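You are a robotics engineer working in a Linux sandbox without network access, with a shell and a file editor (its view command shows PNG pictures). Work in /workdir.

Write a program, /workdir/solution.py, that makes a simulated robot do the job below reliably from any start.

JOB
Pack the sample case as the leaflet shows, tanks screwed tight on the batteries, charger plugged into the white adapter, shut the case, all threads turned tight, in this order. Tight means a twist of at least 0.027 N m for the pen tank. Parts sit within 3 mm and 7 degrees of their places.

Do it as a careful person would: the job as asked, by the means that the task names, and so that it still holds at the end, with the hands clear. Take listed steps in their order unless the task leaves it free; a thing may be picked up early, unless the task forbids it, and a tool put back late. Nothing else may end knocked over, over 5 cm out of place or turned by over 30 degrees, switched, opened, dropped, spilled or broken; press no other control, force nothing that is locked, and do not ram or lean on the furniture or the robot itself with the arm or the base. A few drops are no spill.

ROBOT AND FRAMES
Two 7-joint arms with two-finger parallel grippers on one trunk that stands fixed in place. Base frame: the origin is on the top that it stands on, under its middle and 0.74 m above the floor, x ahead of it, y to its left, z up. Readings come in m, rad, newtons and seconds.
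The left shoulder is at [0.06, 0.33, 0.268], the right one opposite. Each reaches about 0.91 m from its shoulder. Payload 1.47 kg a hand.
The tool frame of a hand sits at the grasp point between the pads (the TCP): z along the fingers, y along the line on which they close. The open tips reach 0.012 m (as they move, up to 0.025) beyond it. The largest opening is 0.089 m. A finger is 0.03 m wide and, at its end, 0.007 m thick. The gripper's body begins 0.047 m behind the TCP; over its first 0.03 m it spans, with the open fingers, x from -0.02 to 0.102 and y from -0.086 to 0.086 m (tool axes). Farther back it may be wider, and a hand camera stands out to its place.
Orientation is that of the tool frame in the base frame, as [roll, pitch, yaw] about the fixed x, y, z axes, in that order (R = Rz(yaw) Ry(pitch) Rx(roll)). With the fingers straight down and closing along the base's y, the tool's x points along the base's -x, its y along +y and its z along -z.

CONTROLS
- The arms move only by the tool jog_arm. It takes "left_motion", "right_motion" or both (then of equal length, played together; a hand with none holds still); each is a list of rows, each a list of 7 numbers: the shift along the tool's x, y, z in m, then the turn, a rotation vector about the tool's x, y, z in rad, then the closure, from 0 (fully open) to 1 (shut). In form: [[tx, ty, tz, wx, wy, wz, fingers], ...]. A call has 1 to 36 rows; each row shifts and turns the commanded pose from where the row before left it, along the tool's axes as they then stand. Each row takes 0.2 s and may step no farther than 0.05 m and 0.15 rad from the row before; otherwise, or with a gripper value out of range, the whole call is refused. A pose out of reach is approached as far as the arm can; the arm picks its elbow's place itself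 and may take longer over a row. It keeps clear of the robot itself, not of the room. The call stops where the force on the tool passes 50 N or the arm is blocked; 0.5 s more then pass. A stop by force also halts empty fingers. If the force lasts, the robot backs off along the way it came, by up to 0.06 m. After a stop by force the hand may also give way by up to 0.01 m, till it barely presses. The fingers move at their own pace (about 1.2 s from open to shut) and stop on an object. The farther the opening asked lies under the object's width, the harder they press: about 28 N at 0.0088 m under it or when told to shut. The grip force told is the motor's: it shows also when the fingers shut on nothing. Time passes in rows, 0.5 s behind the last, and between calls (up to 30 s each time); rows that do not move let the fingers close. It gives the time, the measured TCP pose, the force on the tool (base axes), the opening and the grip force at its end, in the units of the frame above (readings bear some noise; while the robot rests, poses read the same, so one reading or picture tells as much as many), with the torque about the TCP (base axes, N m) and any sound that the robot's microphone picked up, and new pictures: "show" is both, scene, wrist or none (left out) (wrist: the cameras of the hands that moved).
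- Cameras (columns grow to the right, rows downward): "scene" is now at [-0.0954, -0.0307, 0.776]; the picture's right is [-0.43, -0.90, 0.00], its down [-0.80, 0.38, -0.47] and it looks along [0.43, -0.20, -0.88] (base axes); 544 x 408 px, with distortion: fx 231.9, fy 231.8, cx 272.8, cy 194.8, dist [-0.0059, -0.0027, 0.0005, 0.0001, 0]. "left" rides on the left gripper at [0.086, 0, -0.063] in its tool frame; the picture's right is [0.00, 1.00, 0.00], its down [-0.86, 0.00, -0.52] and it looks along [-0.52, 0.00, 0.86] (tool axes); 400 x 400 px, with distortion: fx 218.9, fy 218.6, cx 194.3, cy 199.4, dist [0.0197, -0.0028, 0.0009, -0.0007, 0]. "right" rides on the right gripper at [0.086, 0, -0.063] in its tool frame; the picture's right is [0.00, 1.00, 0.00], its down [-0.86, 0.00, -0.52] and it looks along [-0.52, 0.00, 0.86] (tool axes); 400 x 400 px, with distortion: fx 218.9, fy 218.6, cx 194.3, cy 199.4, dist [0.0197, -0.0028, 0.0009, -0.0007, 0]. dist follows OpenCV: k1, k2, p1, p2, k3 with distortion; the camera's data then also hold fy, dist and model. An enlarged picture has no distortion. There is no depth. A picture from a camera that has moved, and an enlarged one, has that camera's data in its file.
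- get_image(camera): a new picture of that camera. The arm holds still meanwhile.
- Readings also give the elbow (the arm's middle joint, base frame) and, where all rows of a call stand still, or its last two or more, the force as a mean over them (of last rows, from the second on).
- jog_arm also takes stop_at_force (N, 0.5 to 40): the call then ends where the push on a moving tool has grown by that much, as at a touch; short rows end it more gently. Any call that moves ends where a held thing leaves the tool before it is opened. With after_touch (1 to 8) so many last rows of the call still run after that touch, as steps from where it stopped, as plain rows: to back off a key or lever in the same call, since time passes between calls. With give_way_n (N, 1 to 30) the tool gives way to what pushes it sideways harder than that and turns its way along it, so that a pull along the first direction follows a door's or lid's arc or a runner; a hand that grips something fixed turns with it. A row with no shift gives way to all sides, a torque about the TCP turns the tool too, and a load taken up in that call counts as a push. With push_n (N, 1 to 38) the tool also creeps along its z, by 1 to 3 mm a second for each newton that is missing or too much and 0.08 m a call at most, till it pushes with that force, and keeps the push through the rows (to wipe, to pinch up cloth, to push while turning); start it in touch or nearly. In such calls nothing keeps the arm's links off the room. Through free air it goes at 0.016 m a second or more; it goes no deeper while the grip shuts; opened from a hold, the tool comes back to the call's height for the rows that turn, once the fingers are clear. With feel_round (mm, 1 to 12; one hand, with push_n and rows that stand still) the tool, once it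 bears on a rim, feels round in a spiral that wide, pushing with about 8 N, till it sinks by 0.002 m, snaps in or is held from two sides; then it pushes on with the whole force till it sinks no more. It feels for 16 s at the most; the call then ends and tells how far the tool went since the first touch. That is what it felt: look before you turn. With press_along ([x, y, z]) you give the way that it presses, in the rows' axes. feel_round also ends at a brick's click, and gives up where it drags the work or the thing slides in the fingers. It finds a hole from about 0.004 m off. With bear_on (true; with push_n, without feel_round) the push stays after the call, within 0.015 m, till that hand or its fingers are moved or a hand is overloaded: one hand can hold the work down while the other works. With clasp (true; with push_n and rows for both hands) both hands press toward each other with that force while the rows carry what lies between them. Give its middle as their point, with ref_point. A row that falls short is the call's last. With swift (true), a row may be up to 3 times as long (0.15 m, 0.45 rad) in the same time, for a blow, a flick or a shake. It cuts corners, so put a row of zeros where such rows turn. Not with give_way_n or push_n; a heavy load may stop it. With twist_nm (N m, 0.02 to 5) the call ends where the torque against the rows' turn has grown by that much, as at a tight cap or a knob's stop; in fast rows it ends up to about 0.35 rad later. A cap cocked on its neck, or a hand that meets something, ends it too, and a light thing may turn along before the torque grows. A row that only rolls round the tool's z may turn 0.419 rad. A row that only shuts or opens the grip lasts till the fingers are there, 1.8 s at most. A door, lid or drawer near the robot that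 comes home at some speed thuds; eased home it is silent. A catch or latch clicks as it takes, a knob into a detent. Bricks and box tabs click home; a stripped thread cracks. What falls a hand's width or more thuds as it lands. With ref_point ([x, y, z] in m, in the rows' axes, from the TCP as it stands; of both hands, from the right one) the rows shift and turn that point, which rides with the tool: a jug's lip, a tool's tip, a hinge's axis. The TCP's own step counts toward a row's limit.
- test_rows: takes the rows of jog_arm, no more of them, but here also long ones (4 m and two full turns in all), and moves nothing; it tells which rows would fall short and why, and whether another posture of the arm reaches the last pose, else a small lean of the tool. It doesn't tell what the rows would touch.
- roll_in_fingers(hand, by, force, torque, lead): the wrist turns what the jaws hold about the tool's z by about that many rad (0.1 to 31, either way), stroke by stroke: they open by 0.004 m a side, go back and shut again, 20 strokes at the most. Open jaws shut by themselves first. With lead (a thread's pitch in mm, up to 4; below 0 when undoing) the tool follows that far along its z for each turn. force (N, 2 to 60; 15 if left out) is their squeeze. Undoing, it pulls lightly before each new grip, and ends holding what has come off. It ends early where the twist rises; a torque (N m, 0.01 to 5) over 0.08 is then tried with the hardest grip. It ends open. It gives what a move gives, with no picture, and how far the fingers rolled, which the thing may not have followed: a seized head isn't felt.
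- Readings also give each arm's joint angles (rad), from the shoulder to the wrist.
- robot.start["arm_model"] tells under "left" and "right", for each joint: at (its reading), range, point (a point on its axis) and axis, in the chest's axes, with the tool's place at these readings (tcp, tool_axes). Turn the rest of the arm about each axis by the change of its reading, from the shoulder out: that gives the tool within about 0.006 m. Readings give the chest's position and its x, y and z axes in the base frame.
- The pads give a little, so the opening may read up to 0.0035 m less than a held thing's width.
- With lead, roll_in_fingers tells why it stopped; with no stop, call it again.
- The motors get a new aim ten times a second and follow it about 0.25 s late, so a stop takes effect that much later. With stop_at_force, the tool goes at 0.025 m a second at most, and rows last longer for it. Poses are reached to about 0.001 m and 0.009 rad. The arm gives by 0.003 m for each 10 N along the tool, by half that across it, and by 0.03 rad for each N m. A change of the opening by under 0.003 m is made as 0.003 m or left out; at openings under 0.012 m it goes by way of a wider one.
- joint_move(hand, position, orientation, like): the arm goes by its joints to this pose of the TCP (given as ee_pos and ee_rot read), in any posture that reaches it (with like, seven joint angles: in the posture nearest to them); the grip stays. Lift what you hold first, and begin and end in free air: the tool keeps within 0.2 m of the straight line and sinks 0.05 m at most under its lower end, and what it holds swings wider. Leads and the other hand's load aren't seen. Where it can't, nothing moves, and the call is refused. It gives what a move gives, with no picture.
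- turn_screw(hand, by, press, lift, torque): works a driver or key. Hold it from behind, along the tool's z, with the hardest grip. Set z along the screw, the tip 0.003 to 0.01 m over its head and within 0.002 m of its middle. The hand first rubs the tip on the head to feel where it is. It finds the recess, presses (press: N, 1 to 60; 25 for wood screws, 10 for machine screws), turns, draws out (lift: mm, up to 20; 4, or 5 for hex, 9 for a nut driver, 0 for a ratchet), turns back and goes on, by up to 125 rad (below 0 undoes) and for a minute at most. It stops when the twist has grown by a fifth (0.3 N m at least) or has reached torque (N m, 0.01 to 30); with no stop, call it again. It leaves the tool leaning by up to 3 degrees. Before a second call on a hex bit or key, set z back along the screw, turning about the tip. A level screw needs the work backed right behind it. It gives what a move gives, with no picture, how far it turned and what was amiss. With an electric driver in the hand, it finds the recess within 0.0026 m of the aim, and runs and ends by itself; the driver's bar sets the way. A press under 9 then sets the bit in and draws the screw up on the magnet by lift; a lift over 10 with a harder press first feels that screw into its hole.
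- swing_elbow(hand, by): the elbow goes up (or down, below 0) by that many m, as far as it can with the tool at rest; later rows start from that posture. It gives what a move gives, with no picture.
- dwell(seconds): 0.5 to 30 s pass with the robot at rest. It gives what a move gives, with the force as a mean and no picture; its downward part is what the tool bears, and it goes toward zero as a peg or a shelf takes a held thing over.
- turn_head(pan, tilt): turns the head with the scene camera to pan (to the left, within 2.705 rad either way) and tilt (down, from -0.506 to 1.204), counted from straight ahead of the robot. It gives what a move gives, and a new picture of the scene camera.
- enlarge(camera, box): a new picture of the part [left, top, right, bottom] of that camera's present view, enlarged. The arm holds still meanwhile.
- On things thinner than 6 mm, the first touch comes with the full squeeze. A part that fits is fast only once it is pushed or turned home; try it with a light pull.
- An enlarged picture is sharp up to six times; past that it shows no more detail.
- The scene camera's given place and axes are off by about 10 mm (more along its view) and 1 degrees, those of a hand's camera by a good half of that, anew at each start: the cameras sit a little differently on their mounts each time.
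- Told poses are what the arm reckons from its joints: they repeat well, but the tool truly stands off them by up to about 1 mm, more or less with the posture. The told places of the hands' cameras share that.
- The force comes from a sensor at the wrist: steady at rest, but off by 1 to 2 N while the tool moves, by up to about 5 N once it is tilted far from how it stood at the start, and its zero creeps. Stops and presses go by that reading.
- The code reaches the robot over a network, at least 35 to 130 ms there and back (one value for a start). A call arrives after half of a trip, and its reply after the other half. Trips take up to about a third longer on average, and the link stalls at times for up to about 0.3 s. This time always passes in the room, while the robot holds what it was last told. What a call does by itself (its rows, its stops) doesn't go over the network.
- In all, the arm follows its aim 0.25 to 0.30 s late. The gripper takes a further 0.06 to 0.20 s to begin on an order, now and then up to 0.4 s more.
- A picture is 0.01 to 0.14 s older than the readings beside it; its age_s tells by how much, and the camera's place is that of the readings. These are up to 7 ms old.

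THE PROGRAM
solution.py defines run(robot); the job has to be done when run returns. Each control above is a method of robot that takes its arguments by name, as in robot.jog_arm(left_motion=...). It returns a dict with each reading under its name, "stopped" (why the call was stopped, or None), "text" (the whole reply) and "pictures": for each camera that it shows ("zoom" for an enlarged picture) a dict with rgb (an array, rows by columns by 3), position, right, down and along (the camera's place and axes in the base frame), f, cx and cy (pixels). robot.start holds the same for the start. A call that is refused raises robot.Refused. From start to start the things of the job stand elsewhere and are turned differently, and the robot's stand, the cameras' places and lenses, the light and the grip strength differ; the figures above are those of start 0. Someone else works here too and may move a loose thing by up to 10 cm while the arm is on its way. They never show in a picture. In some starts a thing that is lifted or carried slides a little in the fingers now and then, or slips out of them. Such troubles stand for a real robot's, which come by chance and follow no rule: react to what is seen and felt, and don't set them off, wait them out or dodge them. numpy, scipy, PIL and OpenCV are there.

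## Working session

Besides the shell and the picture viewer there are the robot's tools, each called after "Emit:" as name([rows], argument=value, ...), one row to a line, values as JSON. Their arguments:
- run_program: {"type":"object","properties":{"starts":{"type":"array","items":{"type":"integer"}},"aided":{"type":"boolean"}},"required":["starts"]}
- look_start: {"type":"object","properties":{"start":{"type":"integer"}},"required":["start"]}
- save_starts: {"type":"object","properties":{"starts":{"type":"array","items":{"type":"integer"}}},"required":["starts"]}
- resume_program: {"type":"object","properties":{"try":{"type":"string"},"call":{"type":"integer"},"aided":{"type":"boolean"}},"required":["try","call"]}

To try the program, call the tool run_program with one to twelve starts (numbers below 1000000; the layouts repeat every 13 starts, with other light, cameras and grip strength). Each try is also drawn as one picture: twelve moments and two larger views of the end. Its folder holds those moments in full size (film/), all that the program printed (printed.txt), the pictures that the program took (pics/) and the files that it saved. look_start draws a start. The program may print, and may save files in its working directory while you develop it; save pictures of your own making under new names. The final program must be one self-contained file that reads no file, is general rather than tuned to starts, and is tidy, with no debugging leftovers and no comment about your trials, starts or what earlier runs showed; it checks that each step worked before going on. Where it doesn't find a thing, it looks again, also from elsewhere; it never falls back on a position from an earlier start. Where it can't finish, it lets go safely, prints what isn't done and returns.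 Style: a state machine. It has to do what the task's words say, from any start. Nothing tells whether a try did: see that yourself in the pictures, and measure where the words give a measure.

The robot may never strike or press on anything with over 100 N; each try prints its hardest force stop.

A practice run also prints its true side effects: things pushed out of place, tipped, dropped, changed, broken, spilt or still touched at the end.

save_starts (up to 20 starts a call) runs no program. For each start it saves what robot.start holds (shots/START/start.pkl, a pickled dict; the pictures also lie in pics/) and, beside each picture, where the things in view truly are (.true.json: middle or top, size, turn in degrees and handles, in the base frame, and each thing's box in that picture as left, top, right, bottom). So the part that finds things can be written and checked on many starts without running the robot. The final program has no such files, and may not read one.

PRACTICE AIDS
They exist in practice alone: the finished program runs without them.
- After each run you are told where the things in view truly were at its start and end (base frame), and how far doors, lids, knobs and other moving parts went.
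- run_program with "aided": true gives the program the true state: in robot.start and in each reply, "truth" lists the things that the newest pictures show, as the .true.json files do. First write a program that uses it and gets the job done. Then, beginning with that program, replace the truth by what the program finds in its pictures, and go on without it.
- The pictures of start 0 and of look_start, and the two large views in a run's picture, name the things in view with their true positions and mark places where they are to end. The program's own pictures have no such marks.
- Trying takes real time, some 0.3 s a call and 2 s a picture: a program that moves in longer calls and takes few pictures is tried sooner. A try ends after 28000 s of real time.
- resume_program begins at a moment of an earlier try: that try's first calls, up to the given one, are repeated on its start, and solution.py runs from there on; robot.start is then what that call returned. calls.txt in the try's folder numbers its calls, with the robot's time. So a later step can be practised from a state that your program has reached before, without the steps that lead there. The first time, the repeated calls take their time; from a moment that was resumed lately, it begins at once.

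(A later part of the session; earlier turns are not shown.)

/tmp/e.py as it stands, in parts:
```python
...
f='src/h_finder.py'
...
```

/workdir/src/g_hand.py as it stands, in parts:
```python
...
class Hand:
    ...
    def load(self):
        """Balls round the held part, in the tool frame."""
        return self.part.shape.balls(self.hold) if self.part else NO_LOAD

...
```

```bash
cd /workdir; cat > dev/t60.py <<'EOF'
import glob, json, sys, os
import numpy as np
from PIL import Image, ImageDraw
run = sys.argv[1]; out = sys.argv[2]; starts = sys.argv[3:]
ims=[]
for s in starts:
    d=f'runs/{run}_start{s}/pics'
    fs=sorted(glob.glob(d+'/*_zoom.png'))[-4:]
    t=[Image.open(f).convert('RGB') for f in fs]
    js=[json.load(open(f.replace('.png','.json'))) for f in fs]
    print(s,[x.size for x in t],[ (round(j['cx']),round(j['cy'])) for j in js])
    w,h=t[0].size
    im=Image.new('RGB',(2*w,2*h))
    for k,x in enumerate(t):
        im.paste(x,((k%2)*w,(k//2)*h))
    ImageDraw.Draw(im).text((5,5),str(s),fill=(255,0,0))
    ims.append(im)
    im.save(f'pics/v047_{s}.png')
EOF
python3 dev/t60.py 047 x 120 121 122 123 124 125 126 127 128 129 130 131
```

```text
120 [(400, 400), (400, 400), (400, 400), (400, 400)] [(377, 389), (-4, 389), (378, 8), (-4, 8)]
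121 [(400, 400), (400, 400), (400, 400), (400, 400)] [(377, 389), (-4, 389), (378, 8), (-4, 8)]
122 [(400, 400), (400, 400), (400, 400), (400, 400)] [(377, 389), (-4, 389), (378, 8), (-4, 8)]
123 [(400, 400), (400, 400), (400, 400), (400, 400)] [(377, 389), (-4, 389), (378, 8), (-4, 8)]
124 [(400, 400), (400, 400), (400, 400), (400, 400)] [(377, 389), (-4, 389), (378, 8), (-4, 8)]
125 [(400, 400), (400, 400), (400, 400), (400, 400)] [(377, 389), (-4, 389), (378, 8), (-4, 8)]
126 [(400, 400), (400, 400), (400, 400), (400, 400)] [(377, 389), (-4, 389), (378, 8), (-4, 8)]
127 [(400, 400), (400, 400), (400, 400), (400, 400)] [(377, 389), (-4, 389), (378, 8), (-4, 8)]
128 [(400, 400), (400, 400), (400, 400), (400, 400)] [(377, 389), (-4, 389), (378, 8), (-4, 8)]
129 [(400, 400), (400, 400), (400, 400), (400, 400)] [(377, 389), (-4, 389), (378, 8), (-4, 8)]
130 [(400, 400), (400, 400), (400, 400), (400, 400)] [(377, 389), (-4, 389), (378, 8), (-4, 8)]
131 [(400, 400), (400, 400), (400, 400), (400, 400)] [(377, 389), (-4, 389), (378, 8), (-4, 8)]
```

View /workdir/pics/v047_121.png

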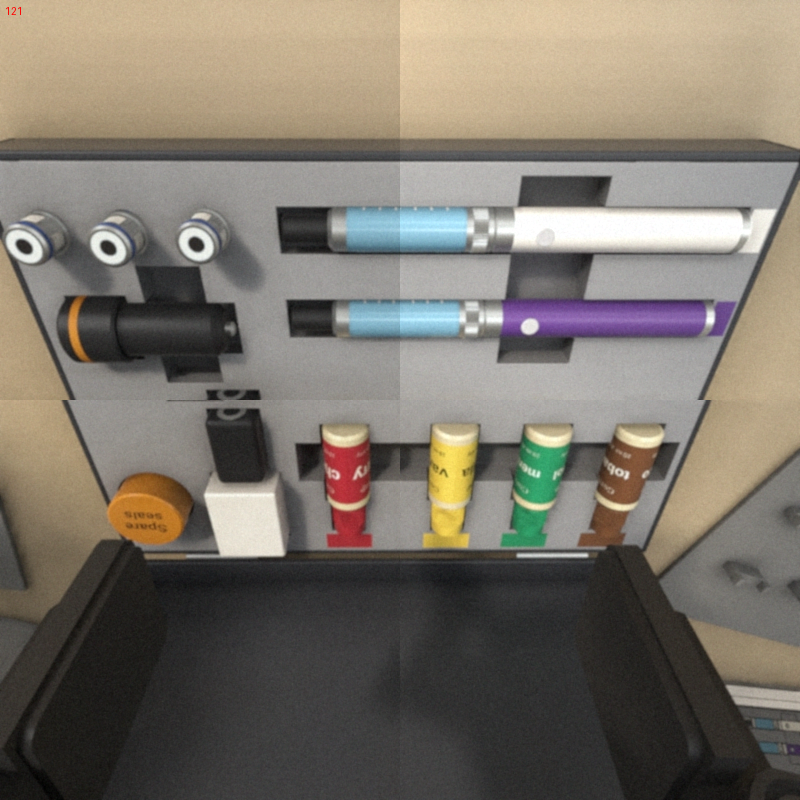

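View /workdir/runs/047_start130/film/11_1004s.png

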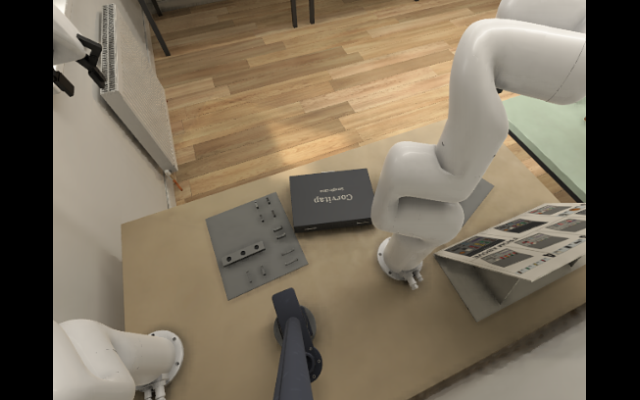

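```bash
cd /workdir; cat > dev/t61.py <<'EOF'
import glob, json, sys
import numpy as np
from PIL import Image, ImageDraw
run=sys.argv[1]; tag=sys.argv[2]; starts=sys.argv[3:]
tiles=[]
for s in starts:
    d=f'runs/{run}_start{s}/pics'
    fs=sorted(glob.glob(d+'/*_zoom.png'), key=lambda f:int(f.split('/')[-1].split('_')[0]))[-4:]
    js=[json.load(open(f.replace('.png','.json'))) for f in fs]
    cx=max(j['cx'] for j in js); cy=max(j['cy'] for j in js)
    im=Image.new('RGB',(782,782))
    for f,j in zip(fs,js):
        im.paste(Image.open(f).convert('RGB'),(round(cx-j['cx']),round(cy-j['cy'])))
    im=im.crop((0,90,782,590))
    ImageDraw.Draw(im).text((5,5),str(s),fill=(255,0,0))
    tiles.append(im)
sheet=Image.new('RGB',(2*782,500*((len(tiles)+1)//2)))
for k,t in enumerate(tiles): sheet.paste(t,((k%2)*782,(k//2)*500))
sheet.save(f'pics/sheet_{run}_{tag}.png')
EOF
python3 dev/t61.py 047 a 120 122 123 124; python3 dev/t61.py 047 b 125 126 127 128; python3 dev/t61.py 047 c 129 130 131 121
```

```text
(no output)
```

View /workdir/pics/sheet_047_a.png

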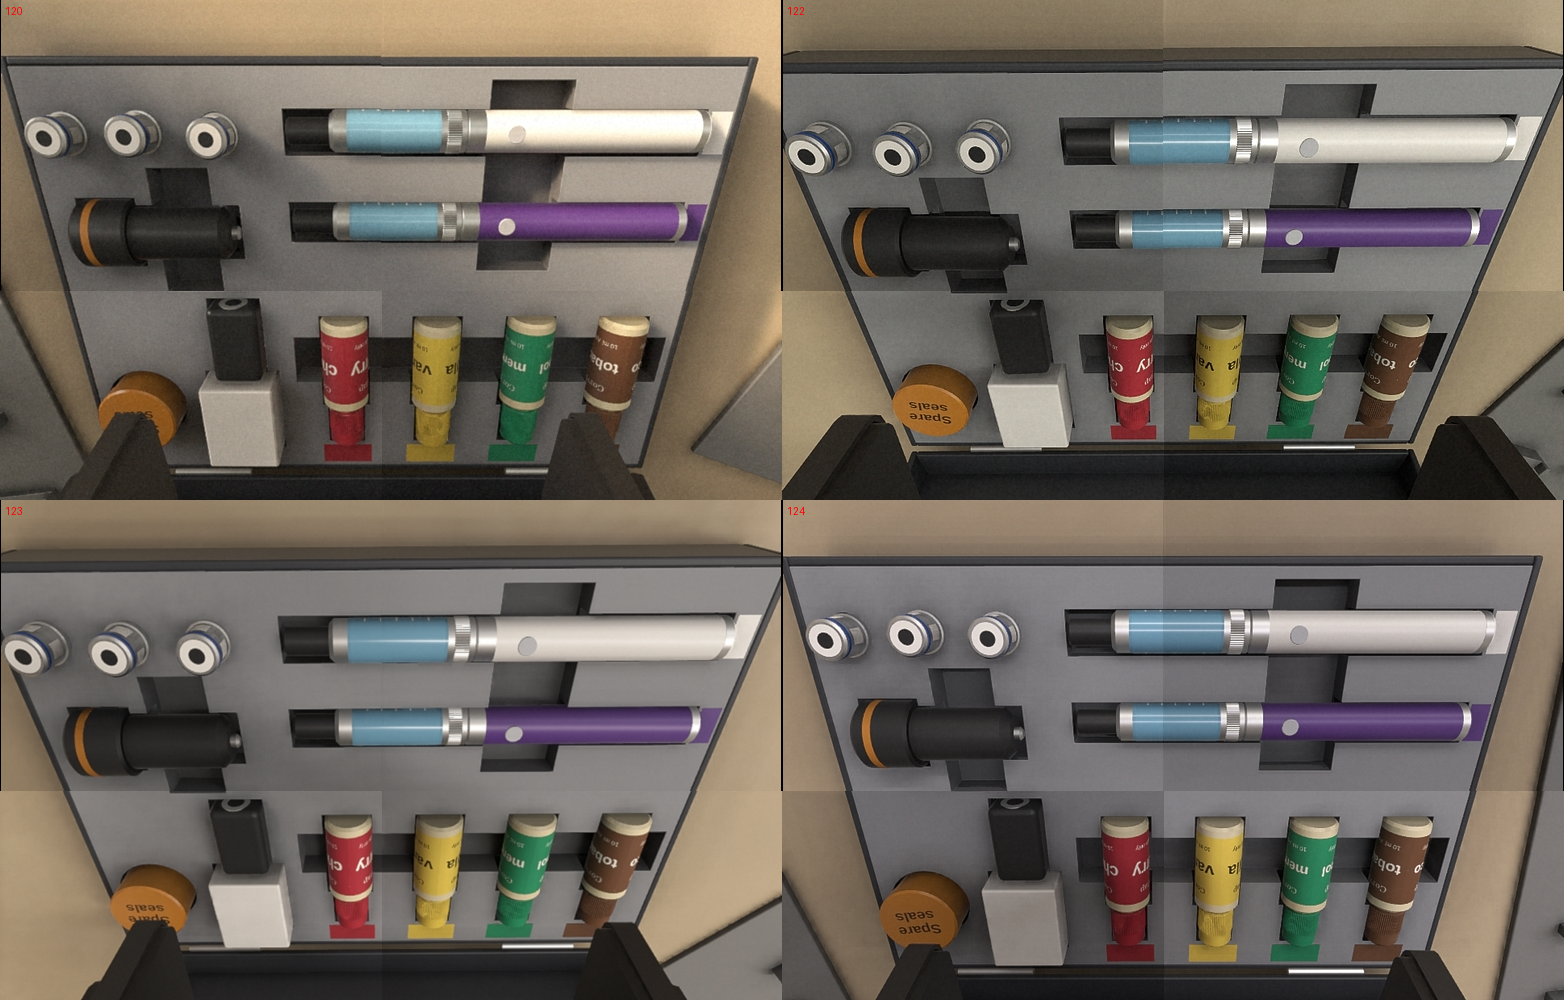

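View /workdir/pics/sheet_047_b.png

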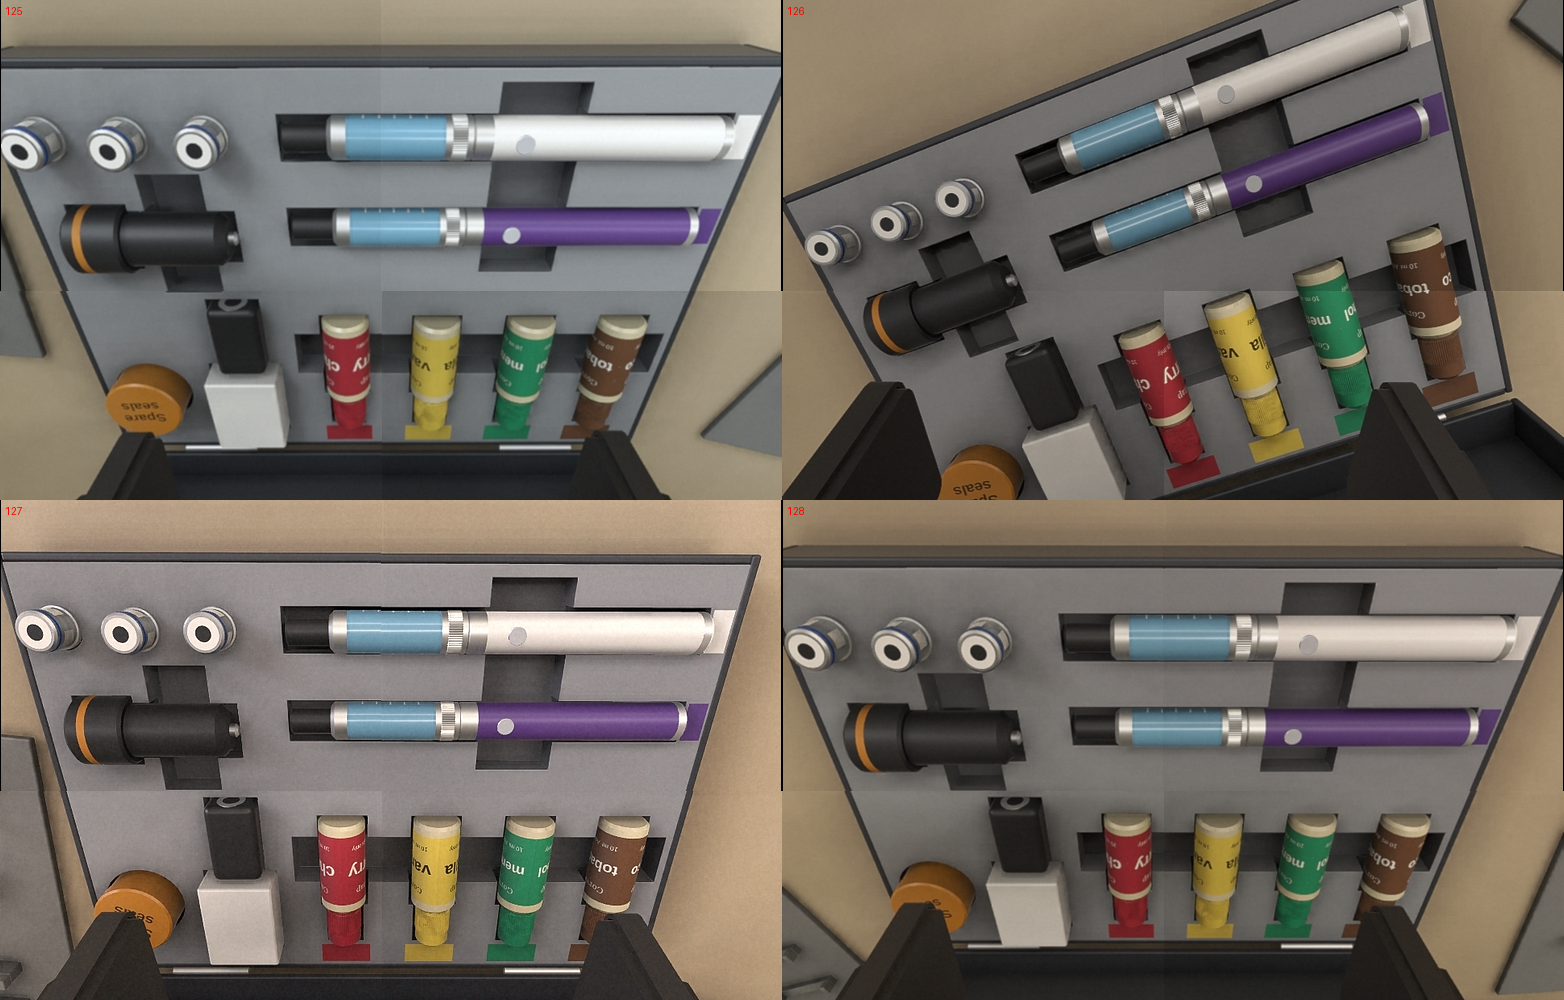

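View /workdir/pics/sheet_047_c.png

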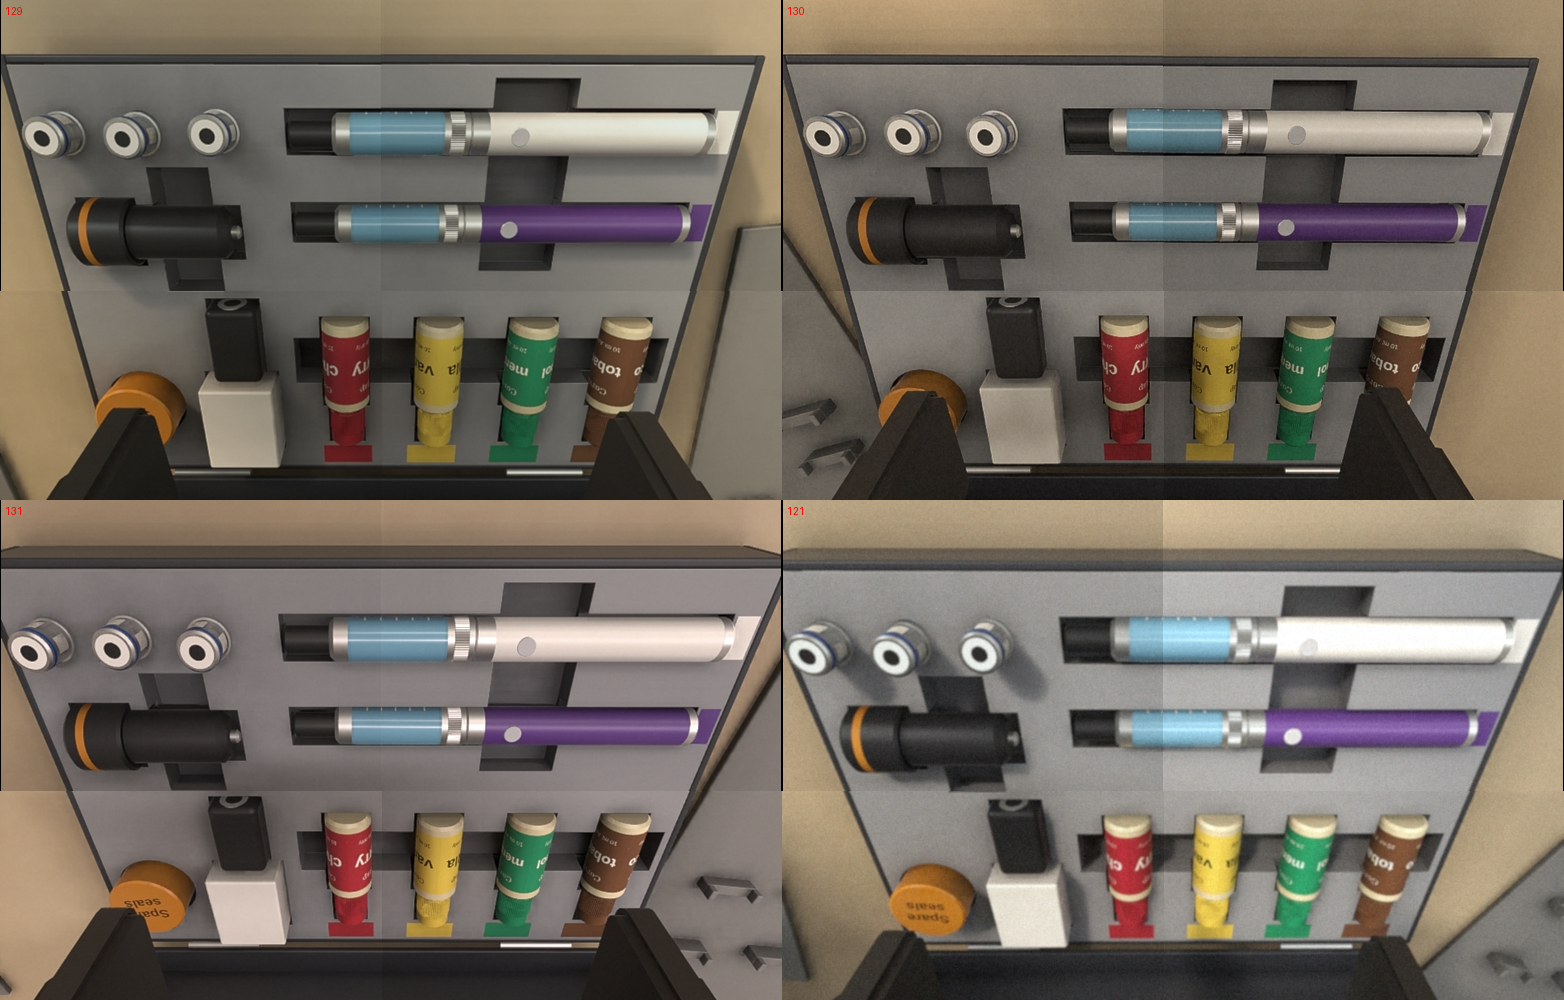

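```bash
cd /workdir; cat > dev/t62.py <<'EOF'
import glob, sys
from PIL import Image, ImageDraw
run=sys.argv[1]; starts=sys.argv[2:]
sheet=Image.new('RGB',(3*534,400*((len(starts)+2)//3)))
for k,s in enumerate(starts):
    f=sorted(glob.glob(f'runs/{run}_start{s}/film/*.png'))[-1]
    im=Image.open(f).convert('RGB').crop((53,0,587,400))
    ImageDraw.Draw(im).text((5,385),str(s),fill=(255,0,0))
    sheet.paste(im,((k%3)*534,(k//3)*400))
sheet.save(f'pics/ends_{run}.png')
EOF
python3 dev/t62.py 047 $(seq 120 131); python3 -c "
from PIL import Image
print(Image.open('/workdir/runs/047_start130/film.png').size)"
```

```text
(1280, 1000)
```

View /workdir/pics/ends_047.png

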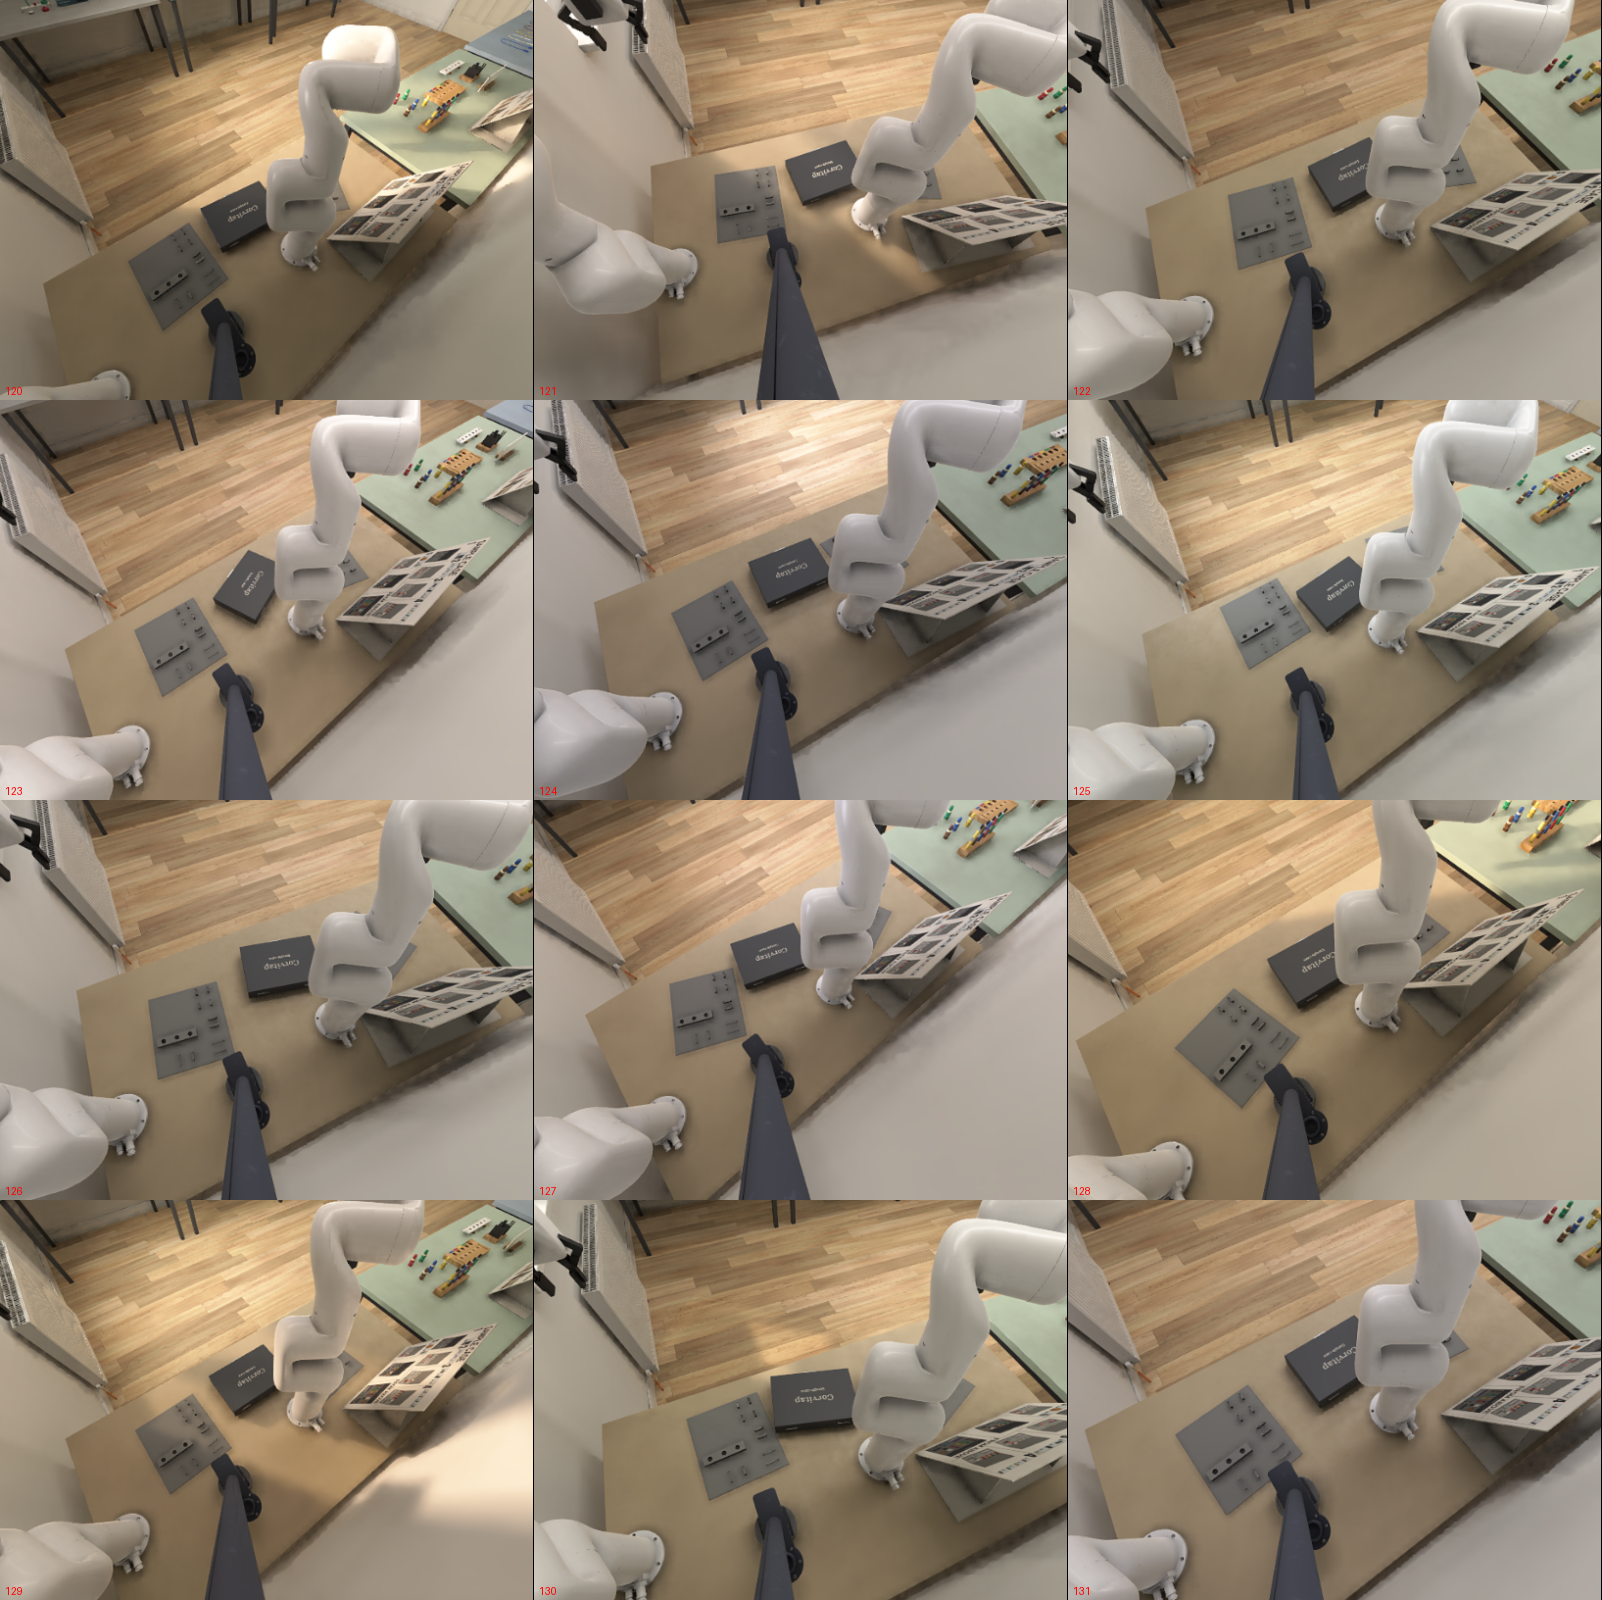

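View /workdir/runs/047_start130/film.png

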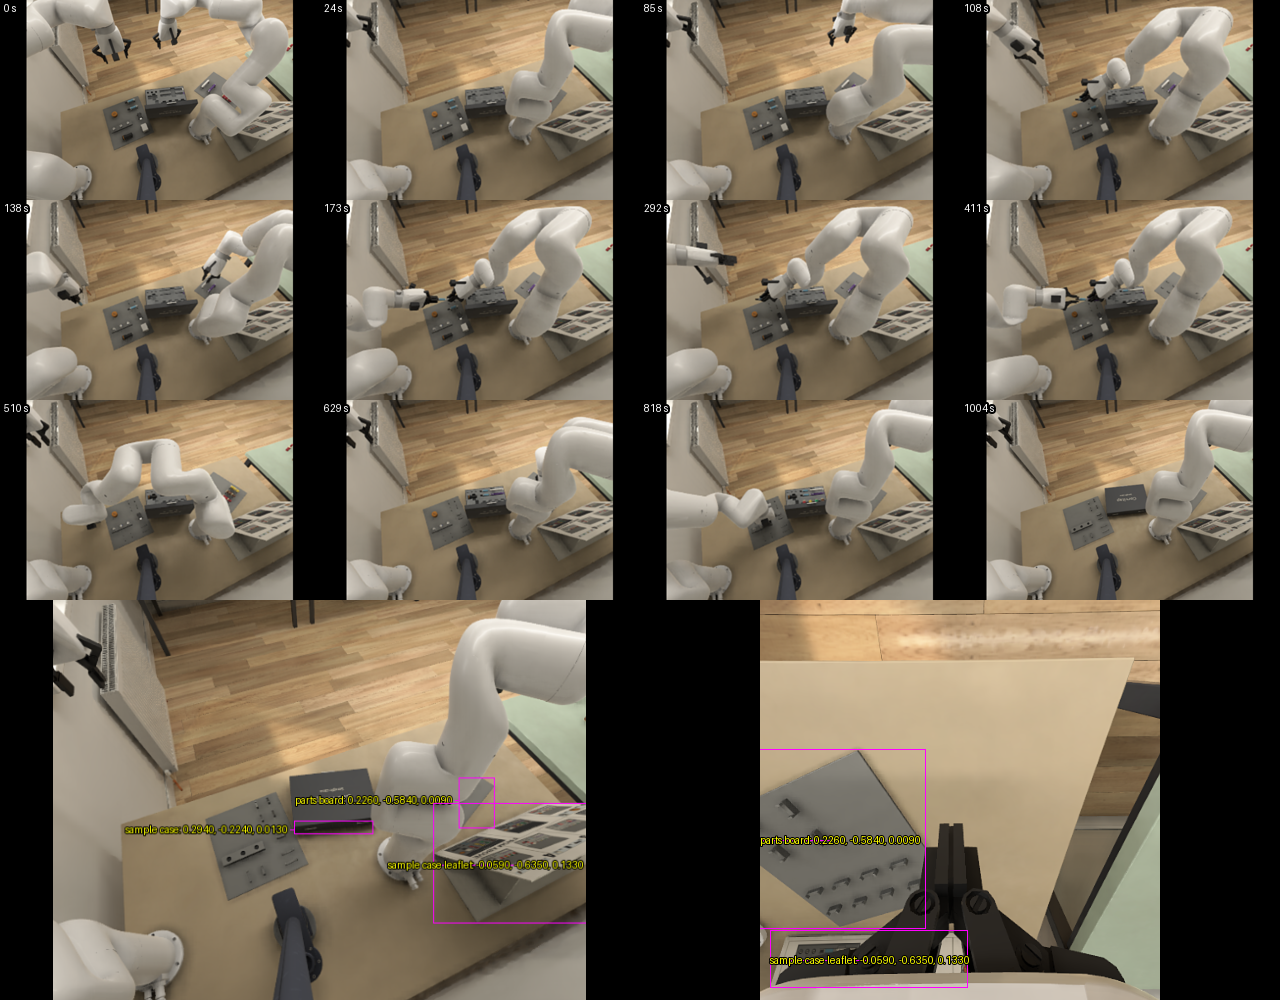

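```bash
cd /workdir; grep -n "^def shut_lid" -A48 solution.py; grep -n "^def check_seat" -A32 solution.py
```

```text
2158:def shut_lid(cell):
2159-    """Ease the lid down along its arc and press it home; the catch is heard and the height is felt."""
2160-    hand, (*arc, shut) = get_behind_lid(cell)
2161-    if not (arc and hand.follow(arc, stop_at_force=10)):
2162-        hand.move(raised(shut, -0.006), 0.008, stop_at_force=10)
2163-    gap = hand.tool[2, 3] - shut[2, 3]
2164-    lift(hand)
2165-    if abs(gap) > 2.5 * MM or not any("click" in sound for sound in cell.sounds):
2166-        raise Trouble("the lid did not shut")
2167-    cell.lid_angle = 0.0
2168-
2169-
2170-# ---------------------------------------------------------------- the state machine
2171-
2172-TRIES_PER_ITEM, STEPS_PER_ITEM = 12, 120
2173-# Besides a failed step, a picture that gives the arithmetic nothing to work on.
2174-MISHAPS = Trouble, ValueError, IndexError, cv2.error
2175-
2176-
2177-class State(Enum):
2178-    SET_UP = auto()
2179-    SURVEY = auto()
2180-    PLAN = auto()
2181-    SEARCH = auto()
2182-    FIND_LID = auto()
2183-    OPEN_LID = auto()
2184-    LOWER_LID = auto()
2185-    PINPOINT = auto()
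2186-    PICK = auto()
2187-    PUT_DOWN = auto()
2188-    HAND_OVER = auto()
2189-    START_THREAD = auto()
2190-    TIGHTEN = auto()
2191-    STAND_UP = auto()
2192-    PLUG_IN = auto()
2193-    PLACE = auto()
2194-    INSPECT = auto()
2195-    SHUT = auto()
2196-    RECOVER = auto()
2197-    FINISH = auto()
2198-
2199-
2200-class Packer:
2201-    """Each state is the method of its name and gives the next state. PLAN reads the next step from what is known.
2202-
2203-    item is the thing that is next in the leaflet's order, and part the one that is being handled for it.
2204-    """
2205-
2206-    def __init__(self, robot):
1870:def check_seat(cell, picture, part):
1871-    """Make sure that a part lies in its pocket; if it does not, it counts as still to be found and packed."""
1872-    seat, screen = cell.case @ part.seat, cell.screen(part)
1873-
1874-    def hidden(eye, points):
1875-        return screen(eye, points) | (points[:, 2] < seat[2, 3] - part.seat[2, 3] - 1.5 * MM)
1876-
1877-    pose, share = fit([(picture, shape_outline(part.shape, hidden))], seat,
1878-                      [2 * MM, 2 * MM, 0.05 * MM, 0.002, 0.002, 0.04], 2 * MM, pivot=part.shape.middle)
1879-    error = offset(seat @ shift(*part.shape.middle), pose @ shift(*part.shape.middle))
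1880-    if share < 0.3 or np.linalg.norm(error[:3]) > 4 * MM or angle_between(pose[:3, 0], seat[:3, 0]) > 7 * DEG:
1881-        part.packed = part.known = False
1882-        raise Trouble(f"the {part.name} does not lie in its pocket")
1883-
1884-
1885-# ---------------------------------------------------------------- screwing a tank on a battery
1886-
1887-# Where the hands meet: the pose of the thread, with the pen's axis rising toward the left hand.
1888-MEETINGS = [shift(x, y, 0.1) @ turn(z=90 * DEG) @ turn(y=-35 * DEG) for x, y in ((0.34, 0), (0.37, 0), (0.38, -0.1))]
1889-MOUTHPIECE = 0.009
1890-# The left hand on a tank's mouthpiece, its z along the tank and its camera to one side.
1891-END_GRIP = shift(0.0487 + finger_tip(MOUTHPIECE)) @ frame((0, 0, 0), (0, 1, 0), (-1, 0, 0))
1892-CAMERA_SWEEP = np.array([(0.093 * np.cos(angle), 0.093 * np.sin(angle), -0.075, 0.021) for angle in SIDES[::3]])
1893-FIRST_TURN = 3.0
1894-GIVE_PER_NEWTON = 0.7 * MM
1895-THREAD_PITCH_MM = 0.5
1896-TIGHT_NM = 0.05
1897-
1898-
1899-class PenShop:
1900-    """The right hand holds a battery, the left hand screws a tank on it."""
1901-
1902-    def __init__(self, cell):
```

```bash
cd /workdir; cmp solution.py old/final_047.py && echo same
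```

```text
same
```

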